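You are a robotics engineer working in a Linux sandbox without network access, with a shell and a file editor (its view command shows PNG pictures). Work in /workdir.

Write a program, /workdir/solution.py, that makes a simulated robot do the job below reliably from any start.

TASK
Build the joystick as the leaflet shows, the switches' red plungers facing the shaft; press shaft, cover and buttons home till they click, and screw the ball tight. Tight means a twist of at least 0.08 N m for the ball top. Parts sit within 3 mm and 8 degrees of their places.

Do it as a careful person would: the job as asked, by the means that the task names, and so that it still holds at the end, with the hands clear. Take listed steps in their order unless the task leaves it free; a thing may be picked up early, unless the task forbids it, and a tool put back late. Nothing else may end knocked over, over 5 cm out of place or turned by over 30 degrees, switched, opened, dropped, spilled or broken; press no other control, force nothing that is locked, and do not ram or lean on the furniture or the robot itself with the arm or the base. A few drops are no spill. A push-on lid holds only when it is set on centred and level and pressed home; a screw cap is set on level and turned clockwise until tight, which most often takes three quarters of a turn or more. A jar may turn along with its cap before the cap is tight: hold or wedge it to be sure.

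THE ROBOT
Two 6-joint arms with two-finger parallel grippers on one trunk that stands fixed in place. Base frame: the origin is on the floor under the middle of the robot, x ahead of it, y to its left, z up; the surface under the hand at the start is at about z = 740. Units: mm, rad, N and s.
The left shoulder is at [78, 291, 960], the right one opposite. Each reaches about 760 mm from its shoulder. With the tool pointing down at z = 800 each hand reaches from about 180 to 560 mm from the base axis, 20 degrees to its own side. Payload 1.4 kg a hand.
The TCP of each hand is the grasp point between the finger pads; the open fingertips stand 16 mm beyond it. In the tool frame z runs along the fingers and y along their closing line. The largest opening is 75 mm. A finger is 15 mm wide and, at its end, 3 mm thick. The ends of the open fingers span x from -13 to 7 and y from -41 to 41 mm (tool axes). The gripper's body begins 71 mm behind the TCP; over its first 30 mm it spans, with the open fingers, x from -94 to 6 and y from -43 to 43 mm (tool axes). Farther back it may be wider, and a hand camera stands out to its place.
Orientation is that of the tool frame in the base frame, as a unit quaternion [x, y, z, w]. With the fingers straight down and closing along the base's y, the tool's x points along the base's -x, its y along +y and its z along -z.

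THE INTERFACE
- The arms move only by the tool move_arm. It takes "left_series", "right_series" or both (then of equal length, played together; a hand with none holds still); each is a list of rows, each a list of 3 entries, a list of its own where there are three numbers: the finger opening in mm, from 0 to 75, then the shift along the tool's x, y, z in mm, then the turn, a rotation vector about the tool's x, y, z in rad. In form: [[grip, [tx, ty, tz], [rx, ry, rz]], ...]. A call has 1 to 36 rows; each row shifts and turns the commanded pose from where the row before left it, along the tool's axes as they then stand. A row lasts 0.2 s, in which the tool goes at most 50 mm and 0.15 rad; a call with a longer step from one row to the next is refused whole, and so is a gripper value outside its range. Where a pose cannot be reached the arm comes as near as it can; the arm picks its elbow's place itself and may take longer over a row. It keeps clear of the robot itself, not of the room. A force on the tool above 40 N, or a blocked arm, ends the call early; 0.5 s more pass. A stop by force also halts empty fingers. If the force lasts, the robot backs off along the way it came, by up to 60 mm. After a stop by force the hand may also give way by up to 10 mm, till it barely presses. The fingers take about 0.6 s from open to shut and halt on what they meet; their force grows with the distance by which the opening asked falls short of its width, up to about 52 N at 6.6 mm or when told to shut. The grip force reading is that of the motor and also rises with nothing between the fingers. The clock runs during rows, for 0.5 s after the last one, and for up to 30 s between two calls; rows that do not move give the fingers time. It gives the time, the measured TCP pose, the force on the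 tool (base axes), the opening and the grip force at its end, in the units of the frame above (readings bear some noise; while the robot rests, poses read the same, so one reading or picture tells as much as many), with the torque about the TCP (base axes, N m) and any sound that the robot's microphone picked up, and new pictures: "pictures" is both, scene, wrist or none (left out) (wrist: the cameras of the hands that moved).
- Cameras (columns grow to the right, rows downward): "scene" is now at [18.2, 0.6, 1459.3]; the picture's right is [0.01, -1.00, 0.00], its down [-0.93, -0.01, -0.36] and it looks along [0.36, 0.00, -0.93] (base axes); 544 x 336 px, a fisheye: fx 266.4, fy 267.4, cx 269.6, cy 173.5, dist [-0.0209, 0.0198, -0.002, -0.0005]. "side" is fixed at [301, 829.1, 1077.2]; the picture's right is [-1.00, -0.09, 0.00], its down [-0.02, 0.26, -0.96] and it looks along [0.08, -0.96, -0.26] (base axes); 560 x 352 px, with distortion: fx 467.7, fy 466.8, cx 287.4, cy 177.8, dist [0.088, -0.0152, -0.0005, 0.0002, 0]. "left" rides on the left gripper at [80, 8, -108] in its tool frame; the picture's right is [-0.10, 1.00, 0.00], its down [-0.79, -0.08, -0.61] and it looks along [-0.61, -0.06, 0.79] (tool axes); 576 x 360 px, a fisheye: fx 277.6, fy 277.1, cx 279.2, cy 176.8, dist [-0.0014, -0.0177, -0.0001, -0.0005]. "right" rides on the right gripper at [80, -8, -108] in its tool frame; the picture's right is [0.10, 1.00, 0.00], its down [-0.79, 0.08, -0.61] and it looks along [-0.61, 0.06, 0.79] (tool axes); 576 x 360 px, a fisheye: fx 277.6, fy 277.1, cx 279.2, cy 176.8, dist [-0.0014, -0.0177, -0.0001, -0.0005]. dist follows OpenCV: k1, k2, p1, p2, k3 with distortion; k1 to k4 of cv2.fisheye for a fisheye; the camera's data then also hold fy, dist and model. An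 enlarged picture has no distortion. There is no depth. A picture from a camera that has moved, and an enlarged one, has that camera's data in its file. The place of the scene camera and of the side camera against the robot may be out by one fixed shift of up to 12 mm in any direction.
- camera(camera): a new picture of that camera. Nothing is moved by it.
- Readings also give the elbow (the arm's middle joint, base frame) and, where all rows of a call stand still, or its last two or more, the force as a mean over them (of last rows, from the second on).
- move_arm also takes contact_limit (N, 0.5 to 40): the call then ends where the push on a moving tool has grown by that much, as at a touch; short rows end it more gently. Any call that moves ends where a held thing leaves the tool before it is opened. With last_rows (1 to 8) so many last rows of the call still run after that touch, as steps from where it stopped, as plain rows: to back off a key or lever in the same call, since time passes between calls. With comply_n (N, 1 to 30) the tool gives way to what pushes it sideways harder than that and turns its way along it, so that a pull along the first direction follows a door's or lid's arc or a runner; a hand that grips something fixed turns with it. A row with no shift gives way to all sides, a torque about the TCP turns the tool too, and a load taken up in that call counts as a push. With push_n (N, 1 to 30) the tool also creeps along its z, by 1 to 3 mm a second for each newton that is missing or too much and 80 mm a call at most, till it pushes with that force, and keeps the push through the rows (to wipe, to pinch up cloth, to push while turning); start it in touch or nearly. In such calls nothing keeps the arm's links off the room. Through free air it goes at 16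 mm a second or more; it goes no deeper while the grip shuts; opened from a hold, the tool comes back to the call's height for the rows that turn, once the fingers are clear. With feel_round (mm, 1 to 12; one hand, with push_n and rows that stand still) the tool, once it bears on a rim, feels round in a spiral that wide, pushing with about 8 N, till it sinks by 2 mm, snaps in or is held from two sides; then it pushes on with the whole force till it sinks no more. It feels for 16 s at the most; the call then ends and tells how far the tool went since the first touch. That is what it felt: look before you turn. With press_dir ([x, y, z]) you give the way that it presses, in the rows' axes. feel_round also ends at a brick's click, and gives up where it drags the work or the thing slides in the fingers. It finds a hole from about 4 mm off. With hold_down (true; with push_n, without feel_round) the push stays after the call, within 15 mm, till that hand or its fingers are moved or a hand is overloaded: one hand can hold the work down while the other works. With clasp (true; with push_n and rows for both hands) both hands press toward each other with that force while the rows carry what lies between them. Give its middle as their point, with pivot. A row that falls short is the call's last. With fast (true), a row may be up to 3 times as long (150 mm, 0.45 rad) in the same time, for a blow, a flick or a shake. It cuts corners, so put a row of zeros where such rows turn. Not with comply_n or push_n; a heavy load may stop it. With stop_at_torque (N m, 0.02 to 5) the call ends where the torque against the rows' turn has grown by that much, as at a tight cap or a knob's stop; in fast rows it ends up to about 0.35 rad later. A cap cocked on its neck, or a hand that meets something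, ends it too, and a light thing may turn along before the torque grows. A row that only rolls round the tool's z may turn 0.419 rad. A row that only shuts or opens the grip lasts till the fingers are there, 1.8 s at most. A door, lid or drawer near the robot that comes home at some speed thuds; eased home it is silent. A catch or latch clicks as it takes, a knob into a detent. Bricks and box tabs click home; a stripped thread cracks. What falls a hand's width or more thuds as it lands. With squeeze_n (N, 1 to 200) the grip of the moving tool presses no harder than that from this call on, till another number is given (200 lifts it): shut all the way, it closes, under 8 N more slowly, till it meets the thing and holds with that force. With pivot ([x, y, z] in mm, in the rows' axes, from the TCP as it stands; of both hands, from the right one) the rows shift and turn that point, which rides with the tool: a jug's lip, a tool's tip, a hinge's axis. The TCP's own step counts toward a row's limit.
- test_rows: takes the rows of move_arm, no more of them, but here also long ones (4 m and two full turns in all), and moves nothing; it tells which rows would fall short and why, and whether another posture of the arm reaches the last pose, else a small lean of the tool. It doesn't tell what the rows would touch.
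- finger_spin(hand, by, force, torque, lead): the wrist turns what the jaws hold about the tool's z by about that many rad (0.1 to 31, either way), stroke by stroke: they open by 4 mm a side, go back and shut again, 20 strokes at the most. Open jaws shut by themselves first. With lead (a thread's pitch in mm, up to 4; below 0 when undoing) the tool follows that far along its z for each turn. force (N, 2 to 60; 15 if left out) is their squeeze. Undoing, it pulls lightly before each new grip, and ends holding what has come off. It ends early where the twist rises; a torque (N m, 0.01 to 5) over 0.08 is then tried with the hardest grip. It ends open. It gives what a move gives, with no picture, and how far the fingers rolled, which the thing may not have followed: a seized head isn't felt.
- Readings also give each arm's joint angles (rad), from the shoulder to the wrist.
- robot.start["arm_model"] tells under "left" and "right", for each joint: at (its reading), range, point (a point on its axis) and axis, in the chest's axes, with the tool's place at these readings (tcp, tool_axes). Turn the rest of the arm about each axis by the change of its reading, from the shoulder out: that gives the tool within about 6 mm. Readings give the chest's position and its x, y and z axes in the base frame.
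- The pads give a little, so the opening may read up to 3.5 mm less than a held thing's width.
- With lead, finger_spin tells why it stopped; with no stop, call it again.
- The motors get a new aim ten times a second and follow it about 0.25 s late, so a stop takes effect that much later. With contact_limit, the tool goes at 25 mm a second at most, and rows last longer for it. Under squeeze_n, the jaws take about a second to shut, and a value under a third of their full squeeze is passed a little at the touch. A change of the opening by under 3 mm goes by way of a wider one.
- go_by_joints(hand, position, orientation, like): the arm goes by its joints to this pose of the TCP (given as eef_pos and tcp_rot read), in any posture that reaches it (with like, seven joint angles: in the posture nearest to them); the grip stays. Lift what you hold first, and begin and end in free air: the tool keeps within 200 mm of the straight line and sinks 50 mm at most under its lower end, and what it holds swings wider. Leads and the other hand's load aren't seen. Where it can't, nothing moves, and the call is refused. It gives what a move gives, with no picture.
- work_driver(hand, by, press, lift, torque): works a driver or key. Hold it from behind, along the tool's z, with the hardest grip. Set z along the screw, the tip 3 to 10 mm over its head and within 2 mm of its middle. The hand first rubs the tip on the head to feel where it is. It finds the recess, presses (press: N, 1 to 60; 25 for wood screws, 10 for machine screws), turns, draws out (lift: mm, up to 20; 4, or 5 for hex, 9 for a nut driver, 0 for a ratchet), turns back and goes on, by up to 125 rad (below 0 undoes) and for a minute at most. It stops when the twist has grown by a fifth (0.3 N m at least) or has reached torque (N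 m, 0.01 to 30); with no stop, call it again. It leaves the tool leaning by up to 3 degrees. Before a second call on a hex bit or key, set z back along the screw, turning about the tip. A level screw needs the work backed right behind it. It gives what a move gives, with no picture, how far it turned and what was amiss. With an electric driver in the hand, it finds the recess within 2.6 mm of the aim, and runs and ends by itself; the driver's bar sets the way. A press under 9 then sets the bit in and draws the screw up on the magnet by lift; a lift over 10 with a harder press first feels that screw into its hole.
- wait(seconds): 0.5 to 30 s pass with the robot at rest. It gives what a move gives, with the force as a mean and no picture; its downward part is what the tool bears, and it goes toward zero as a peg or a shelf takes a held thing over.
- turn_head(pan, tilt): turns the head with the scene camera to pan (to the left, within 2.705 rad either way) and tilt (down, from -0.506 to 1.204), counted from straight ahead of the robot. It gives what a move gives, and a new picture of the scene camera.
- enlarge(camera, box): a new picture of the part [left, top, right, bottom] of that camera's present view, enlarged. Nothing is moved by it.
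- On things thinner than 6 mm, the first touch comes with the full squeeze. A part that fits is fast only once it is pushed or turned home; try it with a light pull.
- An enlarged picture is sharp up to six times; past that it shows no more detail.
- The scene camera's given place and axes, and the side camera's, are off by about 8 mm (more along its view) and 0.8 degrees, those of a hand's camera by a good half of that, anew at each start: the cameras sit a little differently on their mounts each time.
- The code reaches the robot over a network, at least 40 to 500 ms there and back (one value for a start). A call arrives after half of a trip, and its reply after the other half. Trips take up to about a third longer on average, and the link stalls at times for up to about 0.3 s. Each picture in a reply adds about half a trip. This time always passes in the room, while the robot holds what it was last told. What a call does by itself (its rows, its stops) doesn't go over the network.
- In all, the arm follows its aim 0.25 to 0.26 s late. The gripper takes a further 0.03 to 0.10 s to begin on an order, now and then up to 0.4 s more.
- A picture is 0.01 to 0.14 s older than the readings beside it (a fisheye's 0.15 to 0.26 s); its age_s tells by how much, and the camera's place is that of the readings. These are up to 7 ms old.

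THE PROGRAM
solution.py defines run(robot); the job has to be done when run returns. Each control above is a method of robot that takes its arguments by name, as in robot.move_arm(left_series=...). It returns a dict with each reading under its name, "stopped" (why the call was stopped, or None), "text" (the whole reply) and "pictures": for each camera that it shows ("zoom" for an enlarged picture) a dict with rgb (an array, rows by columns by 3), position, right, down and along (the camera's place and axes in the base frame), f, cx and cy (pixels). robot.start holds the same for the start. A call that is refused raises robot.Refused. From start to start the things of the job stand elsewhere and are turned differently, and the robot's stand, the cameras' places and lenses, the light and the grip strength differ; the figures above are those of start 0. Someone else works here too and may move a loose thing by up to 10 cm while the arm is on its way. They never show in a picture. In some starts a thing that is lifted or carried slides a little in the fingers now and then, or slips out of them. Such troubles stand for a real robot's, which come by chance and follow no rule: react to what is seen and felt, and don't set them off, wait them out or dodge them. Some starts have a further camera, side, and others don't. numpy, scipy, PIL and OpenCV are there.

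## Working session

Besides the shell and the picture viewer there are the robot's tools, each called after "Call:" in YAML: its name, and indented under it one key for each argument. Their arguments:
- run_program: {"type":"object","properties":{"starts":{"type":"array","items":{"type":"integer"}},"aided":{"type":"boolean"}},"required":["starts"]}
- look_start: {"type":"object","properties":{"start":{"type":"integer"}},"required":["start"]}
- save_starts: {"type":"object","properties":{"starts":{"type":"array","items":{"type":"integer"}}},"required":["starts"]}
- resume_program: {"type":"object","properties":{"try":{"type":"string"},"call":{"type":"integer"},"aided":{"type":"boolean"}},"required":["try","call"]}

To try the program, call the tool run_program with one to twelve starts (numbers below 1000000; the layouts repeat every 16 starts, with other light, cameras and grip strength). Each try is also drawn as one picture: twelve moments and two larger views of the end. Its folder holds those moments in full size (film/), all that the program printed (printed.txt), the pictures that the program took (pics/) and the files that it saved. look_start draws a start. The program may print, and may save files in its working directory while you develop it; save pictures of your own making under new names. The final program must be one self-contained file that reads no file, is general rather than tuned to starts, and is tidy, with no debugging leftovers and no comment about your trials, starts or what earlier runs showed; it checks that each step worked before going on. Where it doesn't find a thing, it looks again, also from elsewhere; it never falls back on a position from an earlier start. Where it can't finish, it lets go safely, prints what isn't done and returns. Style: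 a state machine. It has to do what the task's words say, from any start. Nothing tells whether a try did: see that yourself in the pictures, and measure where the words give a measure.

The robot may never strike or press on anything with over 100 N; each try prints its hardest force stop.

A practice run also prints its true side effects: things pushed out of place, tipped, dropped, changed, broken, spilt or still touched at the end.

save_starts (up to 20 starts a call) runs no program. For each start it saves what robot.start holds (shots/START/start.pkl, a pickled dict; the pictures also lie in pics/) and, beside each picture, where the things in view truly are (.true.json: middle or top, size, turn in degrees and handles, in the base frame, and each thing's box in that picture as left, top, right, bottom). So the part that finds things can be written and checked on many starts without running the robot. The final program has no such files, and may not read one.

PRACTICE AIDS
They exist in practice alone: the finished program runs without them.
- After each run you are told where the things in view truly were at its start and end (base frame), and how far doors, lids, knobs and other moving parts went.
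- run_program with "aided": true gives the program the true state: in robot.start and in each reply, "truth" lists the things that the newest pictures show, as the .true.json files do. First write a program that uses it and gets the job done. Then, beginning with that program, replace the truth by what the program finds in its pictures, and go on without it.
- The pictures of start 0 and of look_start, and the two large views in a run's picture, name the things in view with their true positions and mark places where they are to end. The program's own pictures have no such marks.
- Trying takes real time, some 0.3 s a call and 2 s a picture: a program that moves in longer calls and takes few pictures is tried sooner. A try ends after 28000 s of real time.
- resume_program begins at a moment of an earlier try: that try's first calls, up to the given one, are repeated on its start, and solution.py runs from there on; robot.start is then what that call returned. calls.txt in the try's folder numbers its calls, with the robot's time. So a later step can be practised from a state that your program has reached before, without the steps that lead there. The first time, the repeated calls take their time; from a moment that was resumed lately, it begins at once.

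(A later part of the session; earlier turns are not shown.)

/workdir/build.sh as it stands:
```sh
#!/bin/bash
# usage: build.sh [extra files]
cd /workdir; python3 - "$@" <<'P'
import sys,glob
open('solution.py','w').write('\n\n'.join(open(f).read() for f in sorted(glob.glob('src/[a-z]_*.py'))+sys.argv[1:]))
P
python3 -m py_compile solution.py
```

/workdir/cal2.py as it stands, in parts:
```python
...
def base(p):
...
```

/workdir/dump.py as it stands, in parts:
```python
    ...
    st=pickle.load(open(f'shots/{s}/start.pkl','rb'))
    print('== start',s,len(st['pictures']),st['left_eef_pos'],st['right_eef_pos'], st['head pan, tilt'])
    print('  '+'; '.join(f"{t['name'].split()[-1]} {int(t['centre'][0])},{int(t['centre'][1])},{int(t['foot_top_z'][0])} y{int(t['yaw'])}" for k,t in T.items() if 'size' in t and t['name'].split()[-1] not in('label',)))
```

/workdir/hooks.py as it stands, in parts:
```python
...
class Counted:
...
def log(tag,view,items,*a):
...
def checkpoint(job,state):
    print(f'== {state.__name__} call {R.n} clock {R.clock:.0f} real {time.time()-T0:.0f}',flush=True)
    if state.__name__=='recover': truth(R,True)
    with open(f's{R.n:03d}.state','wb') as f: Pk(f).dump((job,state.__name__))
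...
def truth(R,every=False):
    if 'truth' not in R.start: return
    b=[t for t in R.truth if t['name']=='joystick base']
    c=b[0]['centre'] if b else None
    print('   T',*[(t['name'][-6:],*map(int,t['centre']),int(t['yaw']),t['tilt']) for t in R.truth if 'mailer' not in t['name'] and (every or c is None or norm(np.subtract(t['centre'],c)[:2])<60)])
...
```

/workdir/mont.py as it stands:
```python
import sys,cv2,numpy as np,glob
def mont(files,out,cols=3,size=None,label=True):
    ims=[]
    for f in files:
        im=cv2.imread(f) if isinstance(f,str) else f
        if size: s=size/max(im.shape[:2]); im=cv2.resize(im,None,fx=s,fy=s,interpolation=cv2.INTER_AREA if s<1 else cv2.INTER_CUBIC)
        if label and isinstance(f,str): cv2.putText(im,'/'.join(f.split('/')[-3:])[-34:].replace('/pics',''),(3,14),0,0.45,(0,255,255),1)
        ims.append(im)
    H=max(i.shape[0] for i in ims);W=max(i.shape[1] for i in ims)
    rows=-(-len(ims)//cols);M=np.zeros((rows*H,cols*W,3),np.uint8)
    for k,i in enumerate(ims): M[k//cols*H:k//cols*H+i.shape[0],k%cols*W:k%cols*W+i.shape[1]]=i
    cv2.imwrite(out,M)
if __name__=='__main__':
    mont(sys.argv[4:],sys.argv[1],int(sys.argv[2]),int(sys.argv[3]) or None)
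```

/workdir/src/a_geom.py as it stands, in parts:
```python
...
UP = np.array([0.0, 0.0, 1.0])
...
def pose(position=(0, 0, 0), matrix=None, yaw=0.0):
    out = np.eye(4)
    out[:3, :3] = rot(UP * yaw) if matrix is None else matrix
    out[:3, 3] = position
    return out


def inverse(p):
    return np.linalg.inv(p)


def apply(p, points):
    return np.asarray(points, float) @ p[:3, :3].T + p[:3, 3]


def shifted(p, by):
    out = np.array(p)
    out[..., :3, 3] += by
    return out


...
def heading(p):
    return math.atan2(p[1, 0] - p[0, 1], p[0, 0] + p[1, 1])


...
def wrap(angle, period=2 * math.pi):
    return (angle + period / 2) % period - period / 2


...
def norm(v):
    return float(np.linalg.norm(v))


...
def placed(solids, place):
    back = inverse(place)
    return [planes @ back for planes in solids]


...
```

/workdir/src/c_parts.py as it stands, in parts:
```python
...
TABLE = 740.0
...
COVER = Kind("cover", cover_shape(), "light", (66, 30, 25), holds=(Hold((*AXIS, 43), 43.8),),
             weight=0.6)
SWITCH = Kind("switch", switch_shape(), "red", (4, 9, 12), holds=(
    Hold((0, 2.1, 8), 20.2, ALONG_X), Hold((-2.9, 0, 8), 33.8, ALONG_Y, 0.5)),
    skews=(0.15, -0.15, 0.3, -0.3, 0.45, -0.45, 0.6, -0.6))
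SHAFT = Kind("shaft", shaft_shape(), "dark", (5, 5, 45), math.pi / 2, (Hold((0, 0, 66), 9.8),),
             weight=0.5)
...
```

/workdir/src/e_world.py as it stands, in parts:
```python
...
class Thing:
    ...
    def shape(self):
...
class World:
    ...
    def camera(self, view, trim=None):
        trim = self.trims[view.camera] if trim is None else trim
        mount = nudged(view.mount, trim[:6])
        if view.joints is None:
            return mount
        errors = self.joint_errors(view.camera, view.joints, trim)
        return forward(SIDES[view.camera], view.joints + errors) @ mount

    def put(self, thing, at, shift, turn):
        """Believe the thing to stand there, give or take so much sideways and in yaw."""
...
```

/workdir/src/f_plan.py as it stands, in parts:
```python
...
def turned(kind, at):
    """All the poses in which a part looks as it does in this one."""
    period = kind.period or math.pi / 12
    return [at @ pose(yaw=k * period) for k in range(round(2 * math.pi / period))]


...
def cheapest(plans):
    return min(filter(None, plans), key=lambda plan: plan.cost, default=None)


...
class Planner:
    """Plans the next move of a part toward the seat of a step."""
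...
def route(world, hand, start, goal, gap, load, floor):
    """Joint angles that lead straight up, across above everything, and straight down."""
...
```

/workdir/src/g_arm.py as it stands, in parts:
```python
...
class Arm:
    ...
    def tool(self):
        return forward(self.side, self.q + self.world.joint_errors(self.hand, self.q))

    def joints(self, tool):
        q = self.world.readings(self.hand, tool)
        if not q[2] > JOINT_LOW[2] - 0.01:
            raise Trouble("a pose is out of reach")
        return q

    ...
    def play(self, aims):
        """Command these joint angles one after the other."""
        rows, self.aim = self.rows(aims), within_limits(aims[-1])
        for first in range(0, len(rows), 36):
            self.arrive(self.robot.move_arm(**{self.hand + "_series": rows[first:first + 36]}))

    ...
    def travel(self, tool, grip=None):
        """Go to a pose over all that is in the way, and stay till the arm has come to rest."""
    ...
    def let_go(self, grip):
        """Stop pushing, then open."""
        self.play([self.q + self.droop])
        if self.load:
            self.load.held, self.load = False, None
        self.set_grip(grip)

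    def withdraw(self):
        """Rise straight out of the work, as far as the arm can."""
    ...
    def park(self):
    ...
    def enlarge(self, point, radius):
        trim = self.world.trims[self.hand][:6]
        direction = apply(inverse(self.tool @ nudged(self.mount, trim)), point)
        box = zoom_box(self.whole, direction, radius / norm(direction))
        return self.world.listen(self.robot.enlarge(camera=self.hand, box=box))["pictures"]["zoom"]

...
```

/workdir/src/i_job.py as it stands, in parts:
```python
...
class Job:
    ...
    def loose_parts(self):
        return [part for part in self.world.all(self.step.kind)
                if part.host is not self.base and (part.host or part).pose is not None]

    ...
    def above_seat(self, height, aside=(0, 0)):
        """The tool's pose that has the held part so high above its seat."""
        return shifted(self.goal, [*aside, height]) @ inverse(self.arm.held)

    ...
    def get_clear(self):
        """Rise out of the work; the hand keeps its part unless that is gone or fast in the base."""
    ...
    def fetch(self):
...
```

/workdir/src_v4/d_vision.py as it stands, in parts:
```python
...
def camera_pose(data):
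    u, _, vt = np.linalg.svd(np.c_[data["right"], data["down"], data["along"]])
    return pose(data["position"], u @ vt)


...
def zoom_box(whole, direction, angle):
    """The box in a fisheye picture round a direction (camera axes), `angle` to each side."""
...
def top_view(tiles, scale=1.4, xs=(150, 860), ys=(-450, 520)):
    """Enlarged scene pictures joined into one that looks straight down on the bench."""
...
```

```bash
cd /workdir; sed -n 10,48p runs/040_start117/printed.txt | cut -c1-250; echo; sed -n 222,246p runs/040_start122/printed.txt | cut -c1-420; sed -n 46,58p runs/040_start117/calls.txt; sed -n 234,244p runs/040_start122/calls.txt; cd runs/040_start117; python3 ../../mont.py /tmp/m.jpg 3 450 $(ls v05*_load.jpg | head -1) $(ls v0[6-9]*_see.jpg | sed -n 5,6p)
```

```text
 22 see base 0.91 980 [ 3.1  5.3 -0.6 -0.3  2.2  0.7]
 29 see base 0.9 1051 [-9.  -7.8 -1.  -0.8  2.6  0.9]
== choose call 29 clock 41 real 113
 37 plan switch 1 switch right (0, 2.1, 8) -0.0 1.85 [ 251.4 -105.9  740. ] False 0.0 1.0
== fetch call 37 clock 41 real 120
 42 see switch 0.84 295 [-0.4  0.5 -0.5 -0.2  0.5 -0.3]
 45 see switch 0.88 293 [ 1.2 -0.5  0.  -0.2  0.3 -0.2]
 47 down [ 0.2 -0.6  0.3 -0.  -0.1 -0. ] [ 0.2  1.1 -0.8 -0.9  0.4  1.4]
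 48 grip 19.3 20.2
== carry call 49 clock 60 real 138
 54 slid 0.78 0.85 [-1.4  0.4  0.9 -1.  -0.6  1. ]
 54 load switch 0.78 286 [-0.6  0.2 -0.1 -0.8 -0.   0.9]
 54 see base 0.88 885 [-0.4  1.4  1.5 -0.9  0.1  0.1]
== align call 54 clock 67 real 156
   ! 55 move_arm stopped in row 10 (right hand): the held thing left the tool; the commanded pose is now the measured one
Trouble in align: stopped in row 10 (right hand): the held thing left the tool; the commanded pose is now the measured one
== recover call 55 clock 72 real 160
   T ('k base', 354, -82, 756, -90, 0) ('switch', 347, -79, 769, 91, 0) ('switch', 488, -127, 745, -92, 0) ('switch', 479, -50, 745, 124, 0) ('switch', 245, -307, 745, -126, 0) ('r ring', 238, -224, 746, 55, 0) ('sleeve', 321, -314, 756, 18, 0) (' sh
== survey call 58 clock 78 real 165
 68 survey ['switch']
== look_around call 68 clock 84 real 187
 74 survey ['switch']
 83 survey ['switch']
 92 survey ['switch']
101 survey ['switch']
== sight call 101 clock 123 real 244
== choose call 101 clock 123 real 244
105 plan switch 1 switch right (0, 2.1, 8) -0.0 2.45 [488.9 -51.4 740. ] False 0.0 1.0
== fetch call 105 clock 123 real 248
109 see switch 0.89 303 [-1.4  2.4  2.3 -0.5  0.1  0.8]
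111 see switch 0.83 301 [ 0.7 -0.8  0.9 -0.2 -0.  -0.2]
112 down [-0.4  0.4  0.2  0.2 -0.1 -0. ] [-0.1  3.2 -2.7  1.7 -0.8  0.8]
113 grip 19.4 20.2
== carry call 114 clock 142 real 264
118 slid 0.89 0.9 [ 0.6  0.2  0.6 -0.4 -0.3  0.5]
118 load switch 0.89 255 [ 1.   0.1  0.  -0.2  0.   0.2]
118 see base 0.85 847 [-0.1  1.   0.1 -0.3  0.1 -0.1]
== align call 118 clock 146 real 276
120 slid 0.84 0.87 [-0.3 -0.   0.3 -0.5 -0.1  0.3]

   T ('k base', 481, 80, 756, -90, 0) ('switch', 500, 103, 769, 0, 0) ('switch', 520, 77, 769, -90, 0) ('switch', 494, 57, 769, 180, 0) ('switch', 474, 83, 769, 92, 0) ('r ring', 497, 80, 770, 60, 0) (' shaft', 497, 80, 797, -91, 0)
== choose call 228 clock 431 real 694
228 plan cover cover left (0.0, 16.0, 43) 0.38 2.62 [590.2 266.6 740.1] False 0.0 1.0
== fetch call 228 clock 431 real 697
235 see cover 0.93 595 [ 3.1 -0.4 -3.1  0.4  0.1 -0.2]
237 see cover 0.94 599 [ 0.4  0.3 -1.5  0.2  0.1  0.1]
238 down [ 1.  -0.4  0.1 -0.  -0.2  0. ] [-0.   2.6 -0.9 -1.7  0.1  0.5]
239 grip 42.7 43.8
== carry call 240 clock 459 real 721
== peer call 240 clock 459 real 721
   ! 241 move_arm stopped in row 10 (left hand): the held thing left the tool; the commanded pose is now the measured one
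Trouble in peer: stopped in row 10 (left hand): the held thing left the tool; the commanded pose is now the measured one
== recover call 241 clock 462 real 724
   T ('k base', 481, 80, 756, -90, 0) ('switch', 500, 103, 769, 0, 0) ('switch', 520, 77, 769, -90, 0) ('switch', 494, 57, 769, 180, 0) ('switch', 474, 83, 769, 92, 0) ('r ring', 497, 80, 770, 60, 0) ('sleeve', 307, -13, 756, -13, 0) (' shaft', 497, 80, 797, -91, 0) (' cover', 625, 225, 764, -167, 0) ('button', 484, 271, 754, -141, 0) ('button', 601, 74, 754, -130, 0) ('ll top', 387, -13, 757, 5, 0) (' label', 563, 4
== survey call 243 clock 465 real 725
253 survey []
== look_around call 253 clock 471 real 755
== sight call 253 clock 471 real 755
== choose call 253 clock 471 real 755
253 plan cover cover left (0.0, 16.0, 43) 0.55 3.27 [619.4 215.8 740.1] False 0.0 1.0
== fetch call 253 clock 471 real 755
257 see cover 0.9 600 [ 2.4  0.2 -1.5  0.1  0.   0. ]
259 see cover 0.92 603 [ 0.2 -0.1 -1.1  0.1 -0.  -0.1]
260 down [ 1.2 -0.7  2.  -0.  -0.3 -0. ] [ 0.5  2.2 -0.2  0.2 -0.6  0.3]
261 down [-0.2 -0.1 -0.8  0.   0.3  0. ] [ 0.5  0.5  2.8 -2.6 -0.7  0.1]
46 53.6 s test_rows
47 56.8 s move_arm
48 58.2 s move_arm
49 59.5 s move_arm
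50 59.9 s test_rows
51 65.5 s move_arm
52 66.3 s go_by_joints
53 67.0 s move_arm
54 67.1 s enlarge
55 71.6 s move_arm
56 72.4 s move_arm
57 73.8 s move_arm
58 78.2 s move_arm
234 446.7 s move_arm
235 446.9 s enlarge
236 451.0 s move_arm
237 451.2 s enlarge
238 455.9 s move_arm
239 457.4 s move_arm
240 458.9 s move_arm
241 461.9 s move_arm
242 462.8 s move_arm
243 465.1 s move_arm
244 468.1 s move_armls: cannot access 'v0[6-9]*_see.jpg': No such file or directory
```

View /tmp/m.jpg

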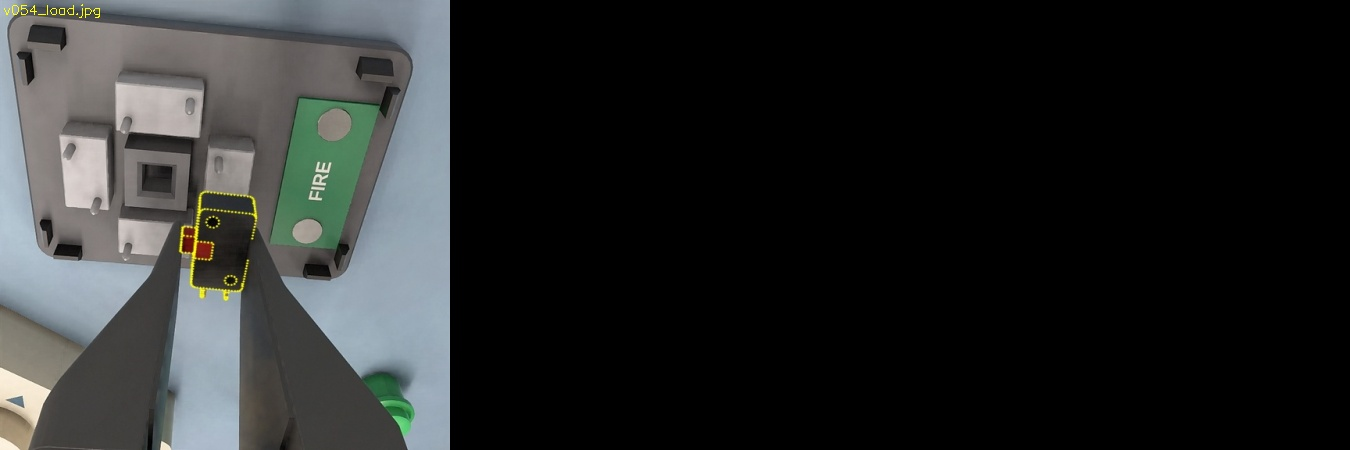

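```bash
cd /workdir
cat src/d_vision.py; sed -n 110,238p src/a_geom.py
```

```text
# ----------------------------------------------------------------------------
# Vision: fitting the edges of a shape to an enlarged picture
# ----------------------------------------------------------------------------


@dataclass
class Fit:
    pose: np.ndarray
    score: float = 0.0
    count: int = 0
    information: np.ndarray = field(default_factory=lambda: np.zeros((6, 6)))

    @property
    def merit(self):
        return self.score * self.count / (self.count + 15)


def camera_pose(data):
    u, _, vt = np.linalg.svd(np.c_[data["right"], data["down"], data["along"]])
    return pose(data["position"], u @ vt)


def sample(image, where):
    where = where.astype(np.float32)
    return cv2.remap(image, where[..., 0], where[..., 1], cv2.INTER_LINEAR,
                     borderMode=cv2.BORDER_REPLICATE)


class Picture:
    """An enlarged picture. All poses in here are in the camera's frame."""

    def __init__(self, data):
        self.rgb = np.ascontiguousarray(data["rgb"])
        self.focal = data["f"]
        self.centre = np.array([data["cx"], data["cy"]])
        self.size = np.array(self.rgb.shape[1::-1])
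        self.read = camera_pose(data)
        self.blockers = []
        self.tone = cv2.GaussianBlur(np.log(self.rgb.astype(np.float32) + 25), (0, 0), 0.9)
        grain = np.median(np.linalg.norm(self.tone[2:] - self.tone[:-2], axis=2))
        self.faint = max(0.025, 2.2 * float(grain))
        self.edge_maps = {}

    def pixels(self, points):
        return points[..., :2] / np.maximum(points[..., 2:], 1) * self.focal + self.centre

    def inside(self, pixels, border=3):
        return ((pixels > border) & (pixels < self.size - 1 - border)).all(-1)

    def visible_edges(self, shape, at, framed=True):
        """Edge points of the shape (in its frame) and their normals in the picture."""
        eye = inverse(at)[:3, 3]
        points, tangents = shape.edges(eye)
        keep = ~hidden(points, eye, shape.solids)
        seen = apply(at, points)
        keep &= ~hidden(seen, np.zeros(3), self.blockers, skin=0) & (seen[:, 2] > 30)
        if framed:
            keep &= self.inside(self.pixels(seen))
        seen = seen[keep]
        run = self.pixels(seen + 0.1 * tangents[keep] @ at[:3, :3].T) - self.pixels(seen)
        run /= np.linalg.norm(run, axis=1, keepdims=True) + 1e-9
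        return points[keep], run[:, ::-1] * [-1, 1]

    def nearest_edges(self, pixels, normals, reach):
        """Offset along each normal to the likeliest edge, and that edge's strength."""
        steps = np.arange(-math.ceil(reach) - 2, math.ceil(reach) + 3.0)
        across = pixels[:, None] + steps[:, None] * normals[:, None]
        along = normals[:, None, ::-1] * [1.5, -1.5]
        profile = sum(sample(self.tone, across + k * along) for k in (-1, 0, 1)) / 3
        slope = np.linalg.norm(profile[:, 2:] - profile[:, :-2], axis=2)
        before, here, after = slope[:, :-2], slope[:, 1:-1], slope[:, 2:]
        steps = steps[2:-2]
        merit = np.sqrt(np.minimum(here, 0.5)) * np.exp(-0.5 * (steps / (0.6 * reach)) ** 2)
        merit *= (here >= before) & (here > after)
        best = np.arange(len(pixels)), merit.argmax(1)
        a, b, c = before[best], here[best], after[best]
        offset = steps[best[1]] + np.clip(0.5 * (a - c) / (a - 2 * b + c - 1e-9), -0.5, 0.5)
        return offset, b * (merit[best] > 0)

    def refine(self, shape, start, expected, spread, reaches=(8, 6, 4, 3, 2, 2)):
        """Least-squares pose, held to the expected one by its covariance `spread`."""
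        fit = Fit(start)
        prior = np.linalg.inv(spread)
        for reach in reaches:
            points, normals = self.visible_edges(shape, fit.pose)
            if len(points) < 15:
                return Fit(start)
            seen = apply(fit.pose, points)
            offset, strength = self.nearest_edges(self.pixels(seen), normals, reach)
            pull = np.c_[normals, -(normals * seen[:, :2]).sum(1) / seen[:, 2]]
            pull *= self.focal / seen[:, 2:]
            slopes = np.c_[pull, np.cross(seen - fit.pose[:3, 3], pull)]
            weight = np.clip((strength / self.faint - 1) / 3, 0, 1)
            weight *= (2 / reach) ** 2 / (1 + (offset / (0.35 * reach)) ** 2) ** 2
            information = slopes.T @ (slopes * weight[:, None])
            step = np.linalg.solve(information + prior, slopes.T @ (weight * offset)
                                   + prior @ difference(expected, fit.pose))
            good = (np.abs(offset - slopes @ step) < 1.2) & (strength > 1.3 * self.faint)
            fit = Fit(nudged(fit.pose, step), float(good.mean()), len(points), information)
        return fit

    @cached_property
    def edge_layers(self):
        """Edge strength in eight directions."""
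        dx, dy = (cv2.Sobel(self.tone, cv2.CV_32F, *d) / 4 for d in ((1, 0), (0, 1)))
        xx, xy, yy = (np.einsum("ijk,ijk->ij", a, b) for a, b in ((dx, dx), (dx, dy), (dy, dy)))
        slopes = [np.sqrt(np.abs((xx + yy) / 2 + (xx - yy) / 2 * math.cos(a) + xy * math.sin(a)))
                  for a in np.arange(8) * math.pi / 4]
        return [(255 * np.sqrt(np.clip((slopes[k] - slopes[k - 4]) / (5 * self.faint) - 0.1, 0, 1)))
                .astype(np.uint8) for k in range(8)]

    def edge_map(self, blur):
        """The layers widened by `blur` pixels, with a neutral border for all beyond the frame."""
        if blur not in self.edge_maps:
            wide = (cv2.blur(cv2.dilate(layer, np.ones((blur, blur), np.uint8)), (blur, blur))
                    for layer in self.edge_layers)
            self.edge_maps[blur] = np.array([np.pad(layer, 1, constant_values=90) for layer in wide])
        return self.edge_maps[blur]

    def agreement(self, shape, start, grid, maps):
        """How well the shape's edges lie on the picture's, for each shift in the grid."""
        points, normals = self.visible_edges(shape, start, framed=False)
        if len(points) < 15:
            return np.zeros(len(grid))
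        every = np.linspace(0, len(points) - 1, min(len(points), 120)).astype(int)
        layer = np.round(np.arctan2(*normals[every].T[::-1]) * 8 / math.pi).astype(int) % 8
        seen = apply(start, points[every]).T.astype(np.float32)
        x, y, z = seen[:, None] + grid.T.astype(np.float32)[:, :, None]
        scale = float(self.focal) / np.maximum(z, 1)
        column, row = ((value * scale + float(centre + 1.5)).astype(np.int32).clip(0, int(size + 1))
                       for value, centre, size in zip((x, y), self.centre, self.size))
        return maps[layer, row, column].sum(1) / (len(every) + 10)

    def starts(self, shape, middle, doubt, up, period):
        """Poses round this one, slid and turned about `up`, the most promising first."""
        distance, scale = norm(middle[:3, 3]), self.focal / middle[2, 3]
        radius = np.linalg.norm(shape.skin, axis=1).max()
        shift = 2.5 * max(doubt[:2]) + doubt[2]
        stride = max(2.5 / scale, shift / 12)
        maps = self.edge_map(2 * round(stride * scale / 2) + 1)
        grid = np.array([[x, y, 0] for x in ladder(shift, stride) for y in ladder(shift, stride)])
        grid = grid @ swing(UP, up).T
        found = []
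        for turn in ladder(min(2.5 * doubt[5], period / 2), min(1.5 * stride / radius, 0.15)):
            for farther in ladder(2 * doubt[2] / distance, 1.5 * stride / radius):
                start = nudged(middle, np.r_[middle[:3, 3] * farther, up * turn])
                merit = self.agreement(shape, start, grid, maps)
                for _ in range(2):
                    best = merit.argmax()
                    found.append((merit[best], shifted(start, grid[best])))
                    merit[np.linalg.norm(grid - grid[best], axis=1) < 2.5 * stride] = 0
        return [start for _, start in sorted(found, key=lambda item: -item[0])]

    def search(self, shape, expected, spread, up, period=2 * math.pi, tries=4):
        """The best fit within `spread` of the expected pose, which may be turned about `up`."""
        def best_from(starts):
            turns = [np.r_[0, 0, 0, up * (difference(at, expected)[3:] @ up)] for at in starts]
            return max((self.refine(shape, start, nudged(expected, turn), spread)
                        for start, turn in zip(starts, turns)), key=lambda fit: fit.merit)

        basis = np.kron(np.eye(2), swing(UP, up))
        doubt = np.sqrt(np.diag(basis.T @ spread @ basis))
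        best = best_from(self.starts(shape, expected, doubt, up, period)[:tries])
        for _ in range(4):
            starts = [best.pose]
            if 0.3 < best.score < 0.7 and doubt[:3].max() > 4:
                near = np.minimum(doubt, [1.5, 1.5, 3, 0, 0, 0.02])
                starts += self.starts(shape, best.pose, near, up, period)[:2]
            again = best_from(starts)
            if again.merit < best.merit + 0.01:
                break
            best = again
        return best


def ladder(limit, step):
    count = round(limit / step)
    return np.arange(-count, count + 1) * step


def spread_of(frame, shift, turn):
    """A pose covariance from deviations along and about the axes of a frame."""
    basis = np.kron(np.eye(2), frame[:3, :3])
    return basis @ np.diag(np.r_[shift, turn].astype(float) ** 2) @ basis.T


def lens(focal, cx, cy):
    return np.array([[focal, 0, cx], [0, focal, cy], [0, 0, 1]])


def zoom_box(whole, direction, angle):
    """The box in a fisheye picture round a direction (camera axes), `angle` to each side."""
    off = math.hypot(*direction[:2]) + 1e-9
    middle = whole["f"] * direction[:2] / off * math.atan2(off, direction[2])
    half = int(np.clip(whole["f"] * angle, 48, 150))
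    limit = np.array(whole["rgb"].shape[1::-1]) - 1 - half
    x, y = np.clip(middle + [whole["cx"], whole["cy"]], half, limit).astype(int).tolist()
    return [x - half, y - half, x + half, y + half]


def top_view(tiles, scale=1.4, xs=(150, 860), ys=(-450, 520)):
    """Enlarged scene pictures joined into one that looks straight down on the bench."""
    eye = np.array(tiles[0]["position"])
    data = {"position": eye, "right": [0, -1, 0], "down": [-1, 0, 0], "along": [0, 0, -1],
            "f": scale * (eye[2] - TABLE), "cx": scale * (ys[1] - eye[1]),
            "cy": scale * (xs[1] - eye[0])}
    size = (round(scale * (ys[1] - ys[0])), round(scale * (xs[1] - xs[0])))
    rays = camera_pose(data)[:3, :3] @ inverse(lens(data["f"], data["cx"], data["cy"]))
    total, weights = np.zeros((*size[::-1], 3), np.float32), np.zeros(size[::-1], np.float32)
    for tile in tiles:
        warp = inverse(lens(tile["f"], tile["cx"], tile["cy"]) @ camera_pose(tile)[:3, :3].T @ rays)
        inner = np.pad(np.ones(np.subtract(tile["rgb"].shape[:2], 4), np.uint8), 2)
        weight = cv2.warpPerspective(cv2.distanceTransform(inner, cv2.DIST_L1, 3), warp, size) ** 2
        rgb = cv2.warpPerspective(tile["rgb"].astype(np.float32), warp, size)
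        both = (weight > 1) & (weights > 1)
        if both.sum() > 500:
            rgb *= np.median((total[both] / weights[both, None] + 1) / (rgb[both] + 1), axis=0)
        total += rgb * weight[..., None]
        weights += weight
    data["rgb"] = total / (weights[..., None] + 1e-6)
    return Picture(data)


def colour_masks(picture):
    """Which pixels have which colour, judged against the blue mat that fills the middle."""
    tone = np.log(cv2.GaussianBlur(picture.rgb.astype(np.float32), (0, 0), 1.0) + 8)
    rows, columns = tone.shape[:2]
    middle = np.s_[rows // 3:rows * 5 // 6:3, columns // 4:columns * 3 // 4:3]
    shown = picture.rgb.any(2)
    mat = np.median(tone[middle][shown[middle]], 0)
    red, green, blue = np.moveaxis(tone - mat, 2, 0)
    warm, leafy = red - blue, green - (red + blue) / 2
    level = (tone[..., 1] * 40).clip(0, 255).astype(np.uint8)
    glare = (green > 0.1) & (level - cv2.medianBlur(level, 61).astype(int) > 6)
    return {"mat": (abs(warm) < 0.16) & (abs(leafy) < 0.1) & (abs(green) < 0.6) & ~glare,
            "light": ((green > 0.05) & (warm > 0.2) | glare) & (warm < 1.1) & (abs(leafy) < 0.17),
            "dark": (green < -0.25) & (warm > 0.12) & (abs(leafy) < 0.2) & shown,
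            "green": (leafy > 0.35) & (warm < 0.8),
            "blue": warm < -0.45,
            "red": (warm > 0.7) & (leafy < -0.1)}


def patches(mask, clutter, radius, allowed, count):
    """The pixels where the mask best makes a patch of this radius with little round it."""
    inner, outer, crowd = (cv2.blur(layer.astype(np.float32), (2 * round(half) + 1,) * 2)
                           for layer, half in ((mask, 0.8 * radius), (mask, 1.6 * radius),
                                               (clutter, 1.3 * radius + 25)))
    response = (inner - 0.8 * (4 * outer - inner) / 3) * (1 - 0.9 * crowd) * allowed
    for _ in range(count):
        y, x = np.unravel_index(response.argmax(), response.shape)
        if response[y, x] < 0.05:
            return
        yield np.array([x, y])
        cv2.circle(response, (int(x), int(y)), round(2 * radius + 8), 0, -1)


def large_areas(mask, share):
    """The pixels of the mask's connected areas that have at least this share of the largest."""
    _, labels, stats, _ = cv2.connectedComponentsWithStats(mask.astype(np.uint8))
    areas = np.r_[0, stats[1:, cv2.CC_STAT_AREA]]
    return np.argwhere((areas >= max(1, share * areas.max()))[labels])[:, ::-1].astype(np.int32)
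    """How far each point is outside the nearest of the convex solids."""
    return np.min([(planes[:, :-1] @ points.T + planes[:, -1:]).max(0) for planes in solids], 0)


def placed(solids, place):
    back = inverse(place)
    return [planes @ back for planes in solids]


def hidden(points, eye, solids, skin=0.25):
    """Which points have one of the convex solids between them and the eye."""
    out = np.zeros(len(points), bool)
    rays = eye - points
    for planes in solids:
        depth = points @ planes[:, :3].T + planes[:, 3] + skin
        rate = rays @ planes[:, :3].T
        rate[np.abs(rate) < 1e-9] = 1e-9
        cross = -depth / rate
        enter = np.where(rate < 0, cross, 0).max(1)
        leave = np.where(rate > 0, cross, 1).min(1)
        out |= np.maximum(enter, 0) < np.minimum(leave, 1)
    return out


class Shape:
    def __init__(self, spacing):
        self.spacing = spacing
        self.points = np.zeros((0, 3))
        self.tangents = np.zeros((0, 3))
        self.cones = []
        self.balls = []
        self.solids = []

    def line(self, a, b):
        a, b = np.array(a, float), np.array(b, float)
        count = max(1, round(norm(b - a) / self.spacing))
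        along = (np.arange(count)[:, None] + 0.5) / count
        self.points = np.r_[self.points, a + along * (b - a)]
        self.tangents = np.r_[self.tangents, np.tile((b - a) / norm(b - a), (count, 1))]

    def lines(self, corners):
        for a, b in zip(corners, corners[1:]):
            self.line(a, b)

    def loop(self, outline, z):
        self.lines(at_height(np.r_[outline, outline[:1]], z))

    def ring(self, radius, z, centre=(0, 0)):
        unit = circle(1, count=max(10, round(2 * math.pi * radius / self.spacing)))
        self.points = np.r_[self.points, at_height(unit * radius + centre, z)]
        self.tangents = np.r_[self.tangents, at_height(unit[:, ::-1] * [-1, 1], 0)]

    def solid(self, outline, bottom, top):
        self.solids.append(hull(np.r_[at_height(outline, bottom), at_height(outline, top)]))

    def block(self, width, depth, bottom, top, centre=(0, 0), corner=0.0, foot=True):
        outline = rectangle(width, depth, centre, corner)
        self.solid(outline, bottom, top)
        self.loop(outline, top)
        if foot:
            self.loop(outline, bottom)
        for x, y in rectangle(width - 2 * corner, depth - 2 * corner, centre):
            self.cones.append((x, y, corner, bottom, corner, top))

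    def cone(self, low, high, centre=(0, 0), rims=(True, True)):
        """A piece of a turned part from (radius, z) low to (radius, z) high."""
        self.cones.append((*centre, *low, *high))
        self.solids.append(hull(np.concatenate(
            [at_height(circle(r, centre, 20), z) for r, z in (low, high)])))
        for (r, z), drawn in zip((low, high), rims):
            if drawn:
                self.ring(r, z, centre)

    def add(self, other, place, edges=True):
        self.solids += placed(other.solids, place)
        if edges:
            self.points = np.r_[self.points, apply(place, other.points)]
            self.tangents = np.r_[self.tangents, other.tangents @ place[:3, :3].T]
            for x, y, r0, z0, r1, z1 in other.cones:
                x, y, z = apply(place, [x, y, 0])
                self.cones.append((x, y, r0, z0 + z, r1, z1 + z))
            self.balls += [(apply(place, centre), radius) for centre, radius in other.balls]
        return self

    @cached_property
    def skin(self):
        """Points spread over the surface, for keeping clear of it."""
        rim = np.concatenate([self.edges(eye)[0] for eye in np.r_[np.eye(3), -np.eye(3)] * 1e3])
        step = float(np.clip(np.ptp(rim, axis=0).max() / 30, 3, 14))
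        grid = np.mgrid[tuple(slice(a, b + step, step) for a, b in zip(rim.min(0), rim.max(0)))]
        grid = grid.reshape(3, -1).T
        points = [rim]
        for planes in self.solids:
            depths = grid @ planes[:, :3].T + planes[:, 3]
            depth, normals = depths.max(1), planes[depths.argmax(1), :3]
            near = np.abs(depth) <= step / 2
            points.append(grid[near] - depth[near, None] * normals[near])
        points = np.concatenate(points)
        return points[np.unique((points / step).round(), axis=0, return_index=True)[1]]

    @cached_property
    def envelope(self):
        """A convex solid of few faces round the whole shape."""
        normals = np.r_[at_height(circle(1, count=12), 0), [UP, -UP]]
        return np.c_[normals, -(self.skin @ normals.T).max(0)]

    def edges(self, eye):
        """Points and directions of all edges and outlines for an eye there."""
        points, tangents = [self.points], [self.tangents]
        for x, y, r0, z0, r1, z1 in self.cones:
            reach = math.hypot(eye[0] - x, eye[1] - y)
            ratio = (r0 + (r1 - r0) * (eye[2] - z0) / (z1 - z0)) / max(reach, 1e-6)
            if abs(ratio) >= 1:
                continue
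            count = max(1, round((z1 - z0) / self.spacing))
            along = (np.arange(count)[:, None] + 0.5) / count
            for side in (1, -1) if r0 + r1 else (1,):
                a = math.atan2(eye[1] - y, eye[0] - x) + side * math.acos(ratio)
                low = np.array([x + r0 * math.cos(a), y + r0 * math.sin(a), z0])
                run = np.array([x + r1 * math.cos(a), y + r1 * math.sin(a), z1]) - low
                points.append(low + along * run)
                tangents.append(np.tile(run / norm(run), (count, 1)))
        for centre, radius in self.balls:
            away = norm(eye - centre)
            frame = swing(UP, (eye - centre) / away)
            unit = circle(1, count=round(2 * math.pi * radius / self.spacing))
            rim = radius * math.sqrt(max(1 - (radius / away) ** 2, 0))
            points.append(centre + at_height(unit * rim, radius ** 2 / away) @ frame.T)
            tangents.append(at_height(unit[:, ::-1] * [-1, 1], 0) @ frame.T)
```

```bash
cd /workdir; cat > go.py <<'E'
def run(robot):
    global R
    R=Counted(robot);job=Job(R);w=job.world
    st=job.prepare
    while st!=job.choose: st=st()
    rg=np.random.default_rng(int(robot.start['left_eef_pos'][0]*10))
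    def tr(): return [(t['name'][-6:],*map(int,t['centre']),int(t['yaw']),t['tilt']) for t in R.truth if 'mailer' not in t['name']]
    print(R.truth[1])
    for k,step in enumerate(job.steps):
        for s in job.steps: s.done=job.steps.index(s)<k
        if step.kind is COVER: continue
        try:
            pl=Planner(w,step);parts=[p for p in job.loose_parts() if not getattr(p,'dropped',0)]
            plan=cheapest(map(pl.direct,parts)) or cheapest(map(pl.relay,parts))
            if plan is None: continue
            job.plan=plan;job.fetch();arm=job.arm;part=arm.load;part.dropped=1
            over=step.kind in (SWITCH,SHAFT) and not plan.relay and rg.random()<0.6
            if over:
                job.seat=min(turned(step.kind,step.seat),key=lambda seat:abs(wrap(heading(job.base.pose@seat)-heading(plan.target))));job.goal=job.base.pose@job.seat
                arm.travel(job.above_seat(step.clear,rg.normal(0,2.5,2)))
            else:
                goal=arm.joints(shifted(plan.target,UP*(20 if plan.relay else step.clear-step.drop))@inverse(arm.held))
                path=route(w,arm.hand,arm.q,goal,arm.gap,placed([part.shape.envelope],arm.held),0)
                hi=[i for i in range(len(path)-1)];i=max(hi,key=lambda i:norm(path[i+1]-path[i]))
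                arm.play(path[:i+1]+[path[i]+(path[i+1]-path[i])*rg.uniform(0.1,0.55)])
            at=arm.tool@arm.held;arm.let_go(plan.hold.width+12);R.wait(seconds=1)
            view=arm.view([*at[:2,3],755],90);log('drop',view,[],step.name,over,at[:3,3])
            arm.withdraw();R.camera(camera='scene')
            near=sorted([t for t in R.truth if t['name'].split()[-1][:4] in part.kind.name or part.kind.name in t['name']],key=lambda t:norm(np.subtract(t['centre'][:2],at[:2,3])))
            print('  ->',[(t['name'],t['centre'],t['yaw'],t['tilt']) for t in near[:1]])
            if near: w.put(part,pose([*near[0]['centre'][:2],near[0]['foot_top_z'][0]]),3,0.1)
        except Trouble as e:
            print('Trouble',e);job.get_clear()
    for a in job.arms.values(): a.park()
    scene=R.turn_head(pan=0.0,tilt=1.05)['pictures']['scene'];back=inverse(camera_pose(scene))
    tiles=[R.enlarge(camera='scene',box=zoom_box(scene,apply(back,[x,y,TABLE]),0.22))['pictures']['zoom'] for x,y in product((290,570),(-270,10,290))]
    cv2.imwrite('top.jpg',top_view(tiles).rgb[...,::-1]);pickle.dump(dict(tiles=tiles,truth=R.truth),open('S.pkl','wb'))
    checkpoint(job,job.survey)
    print(' '*3000)
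E
./build.sh hooks.py go.py
```

```text
(no output)
```

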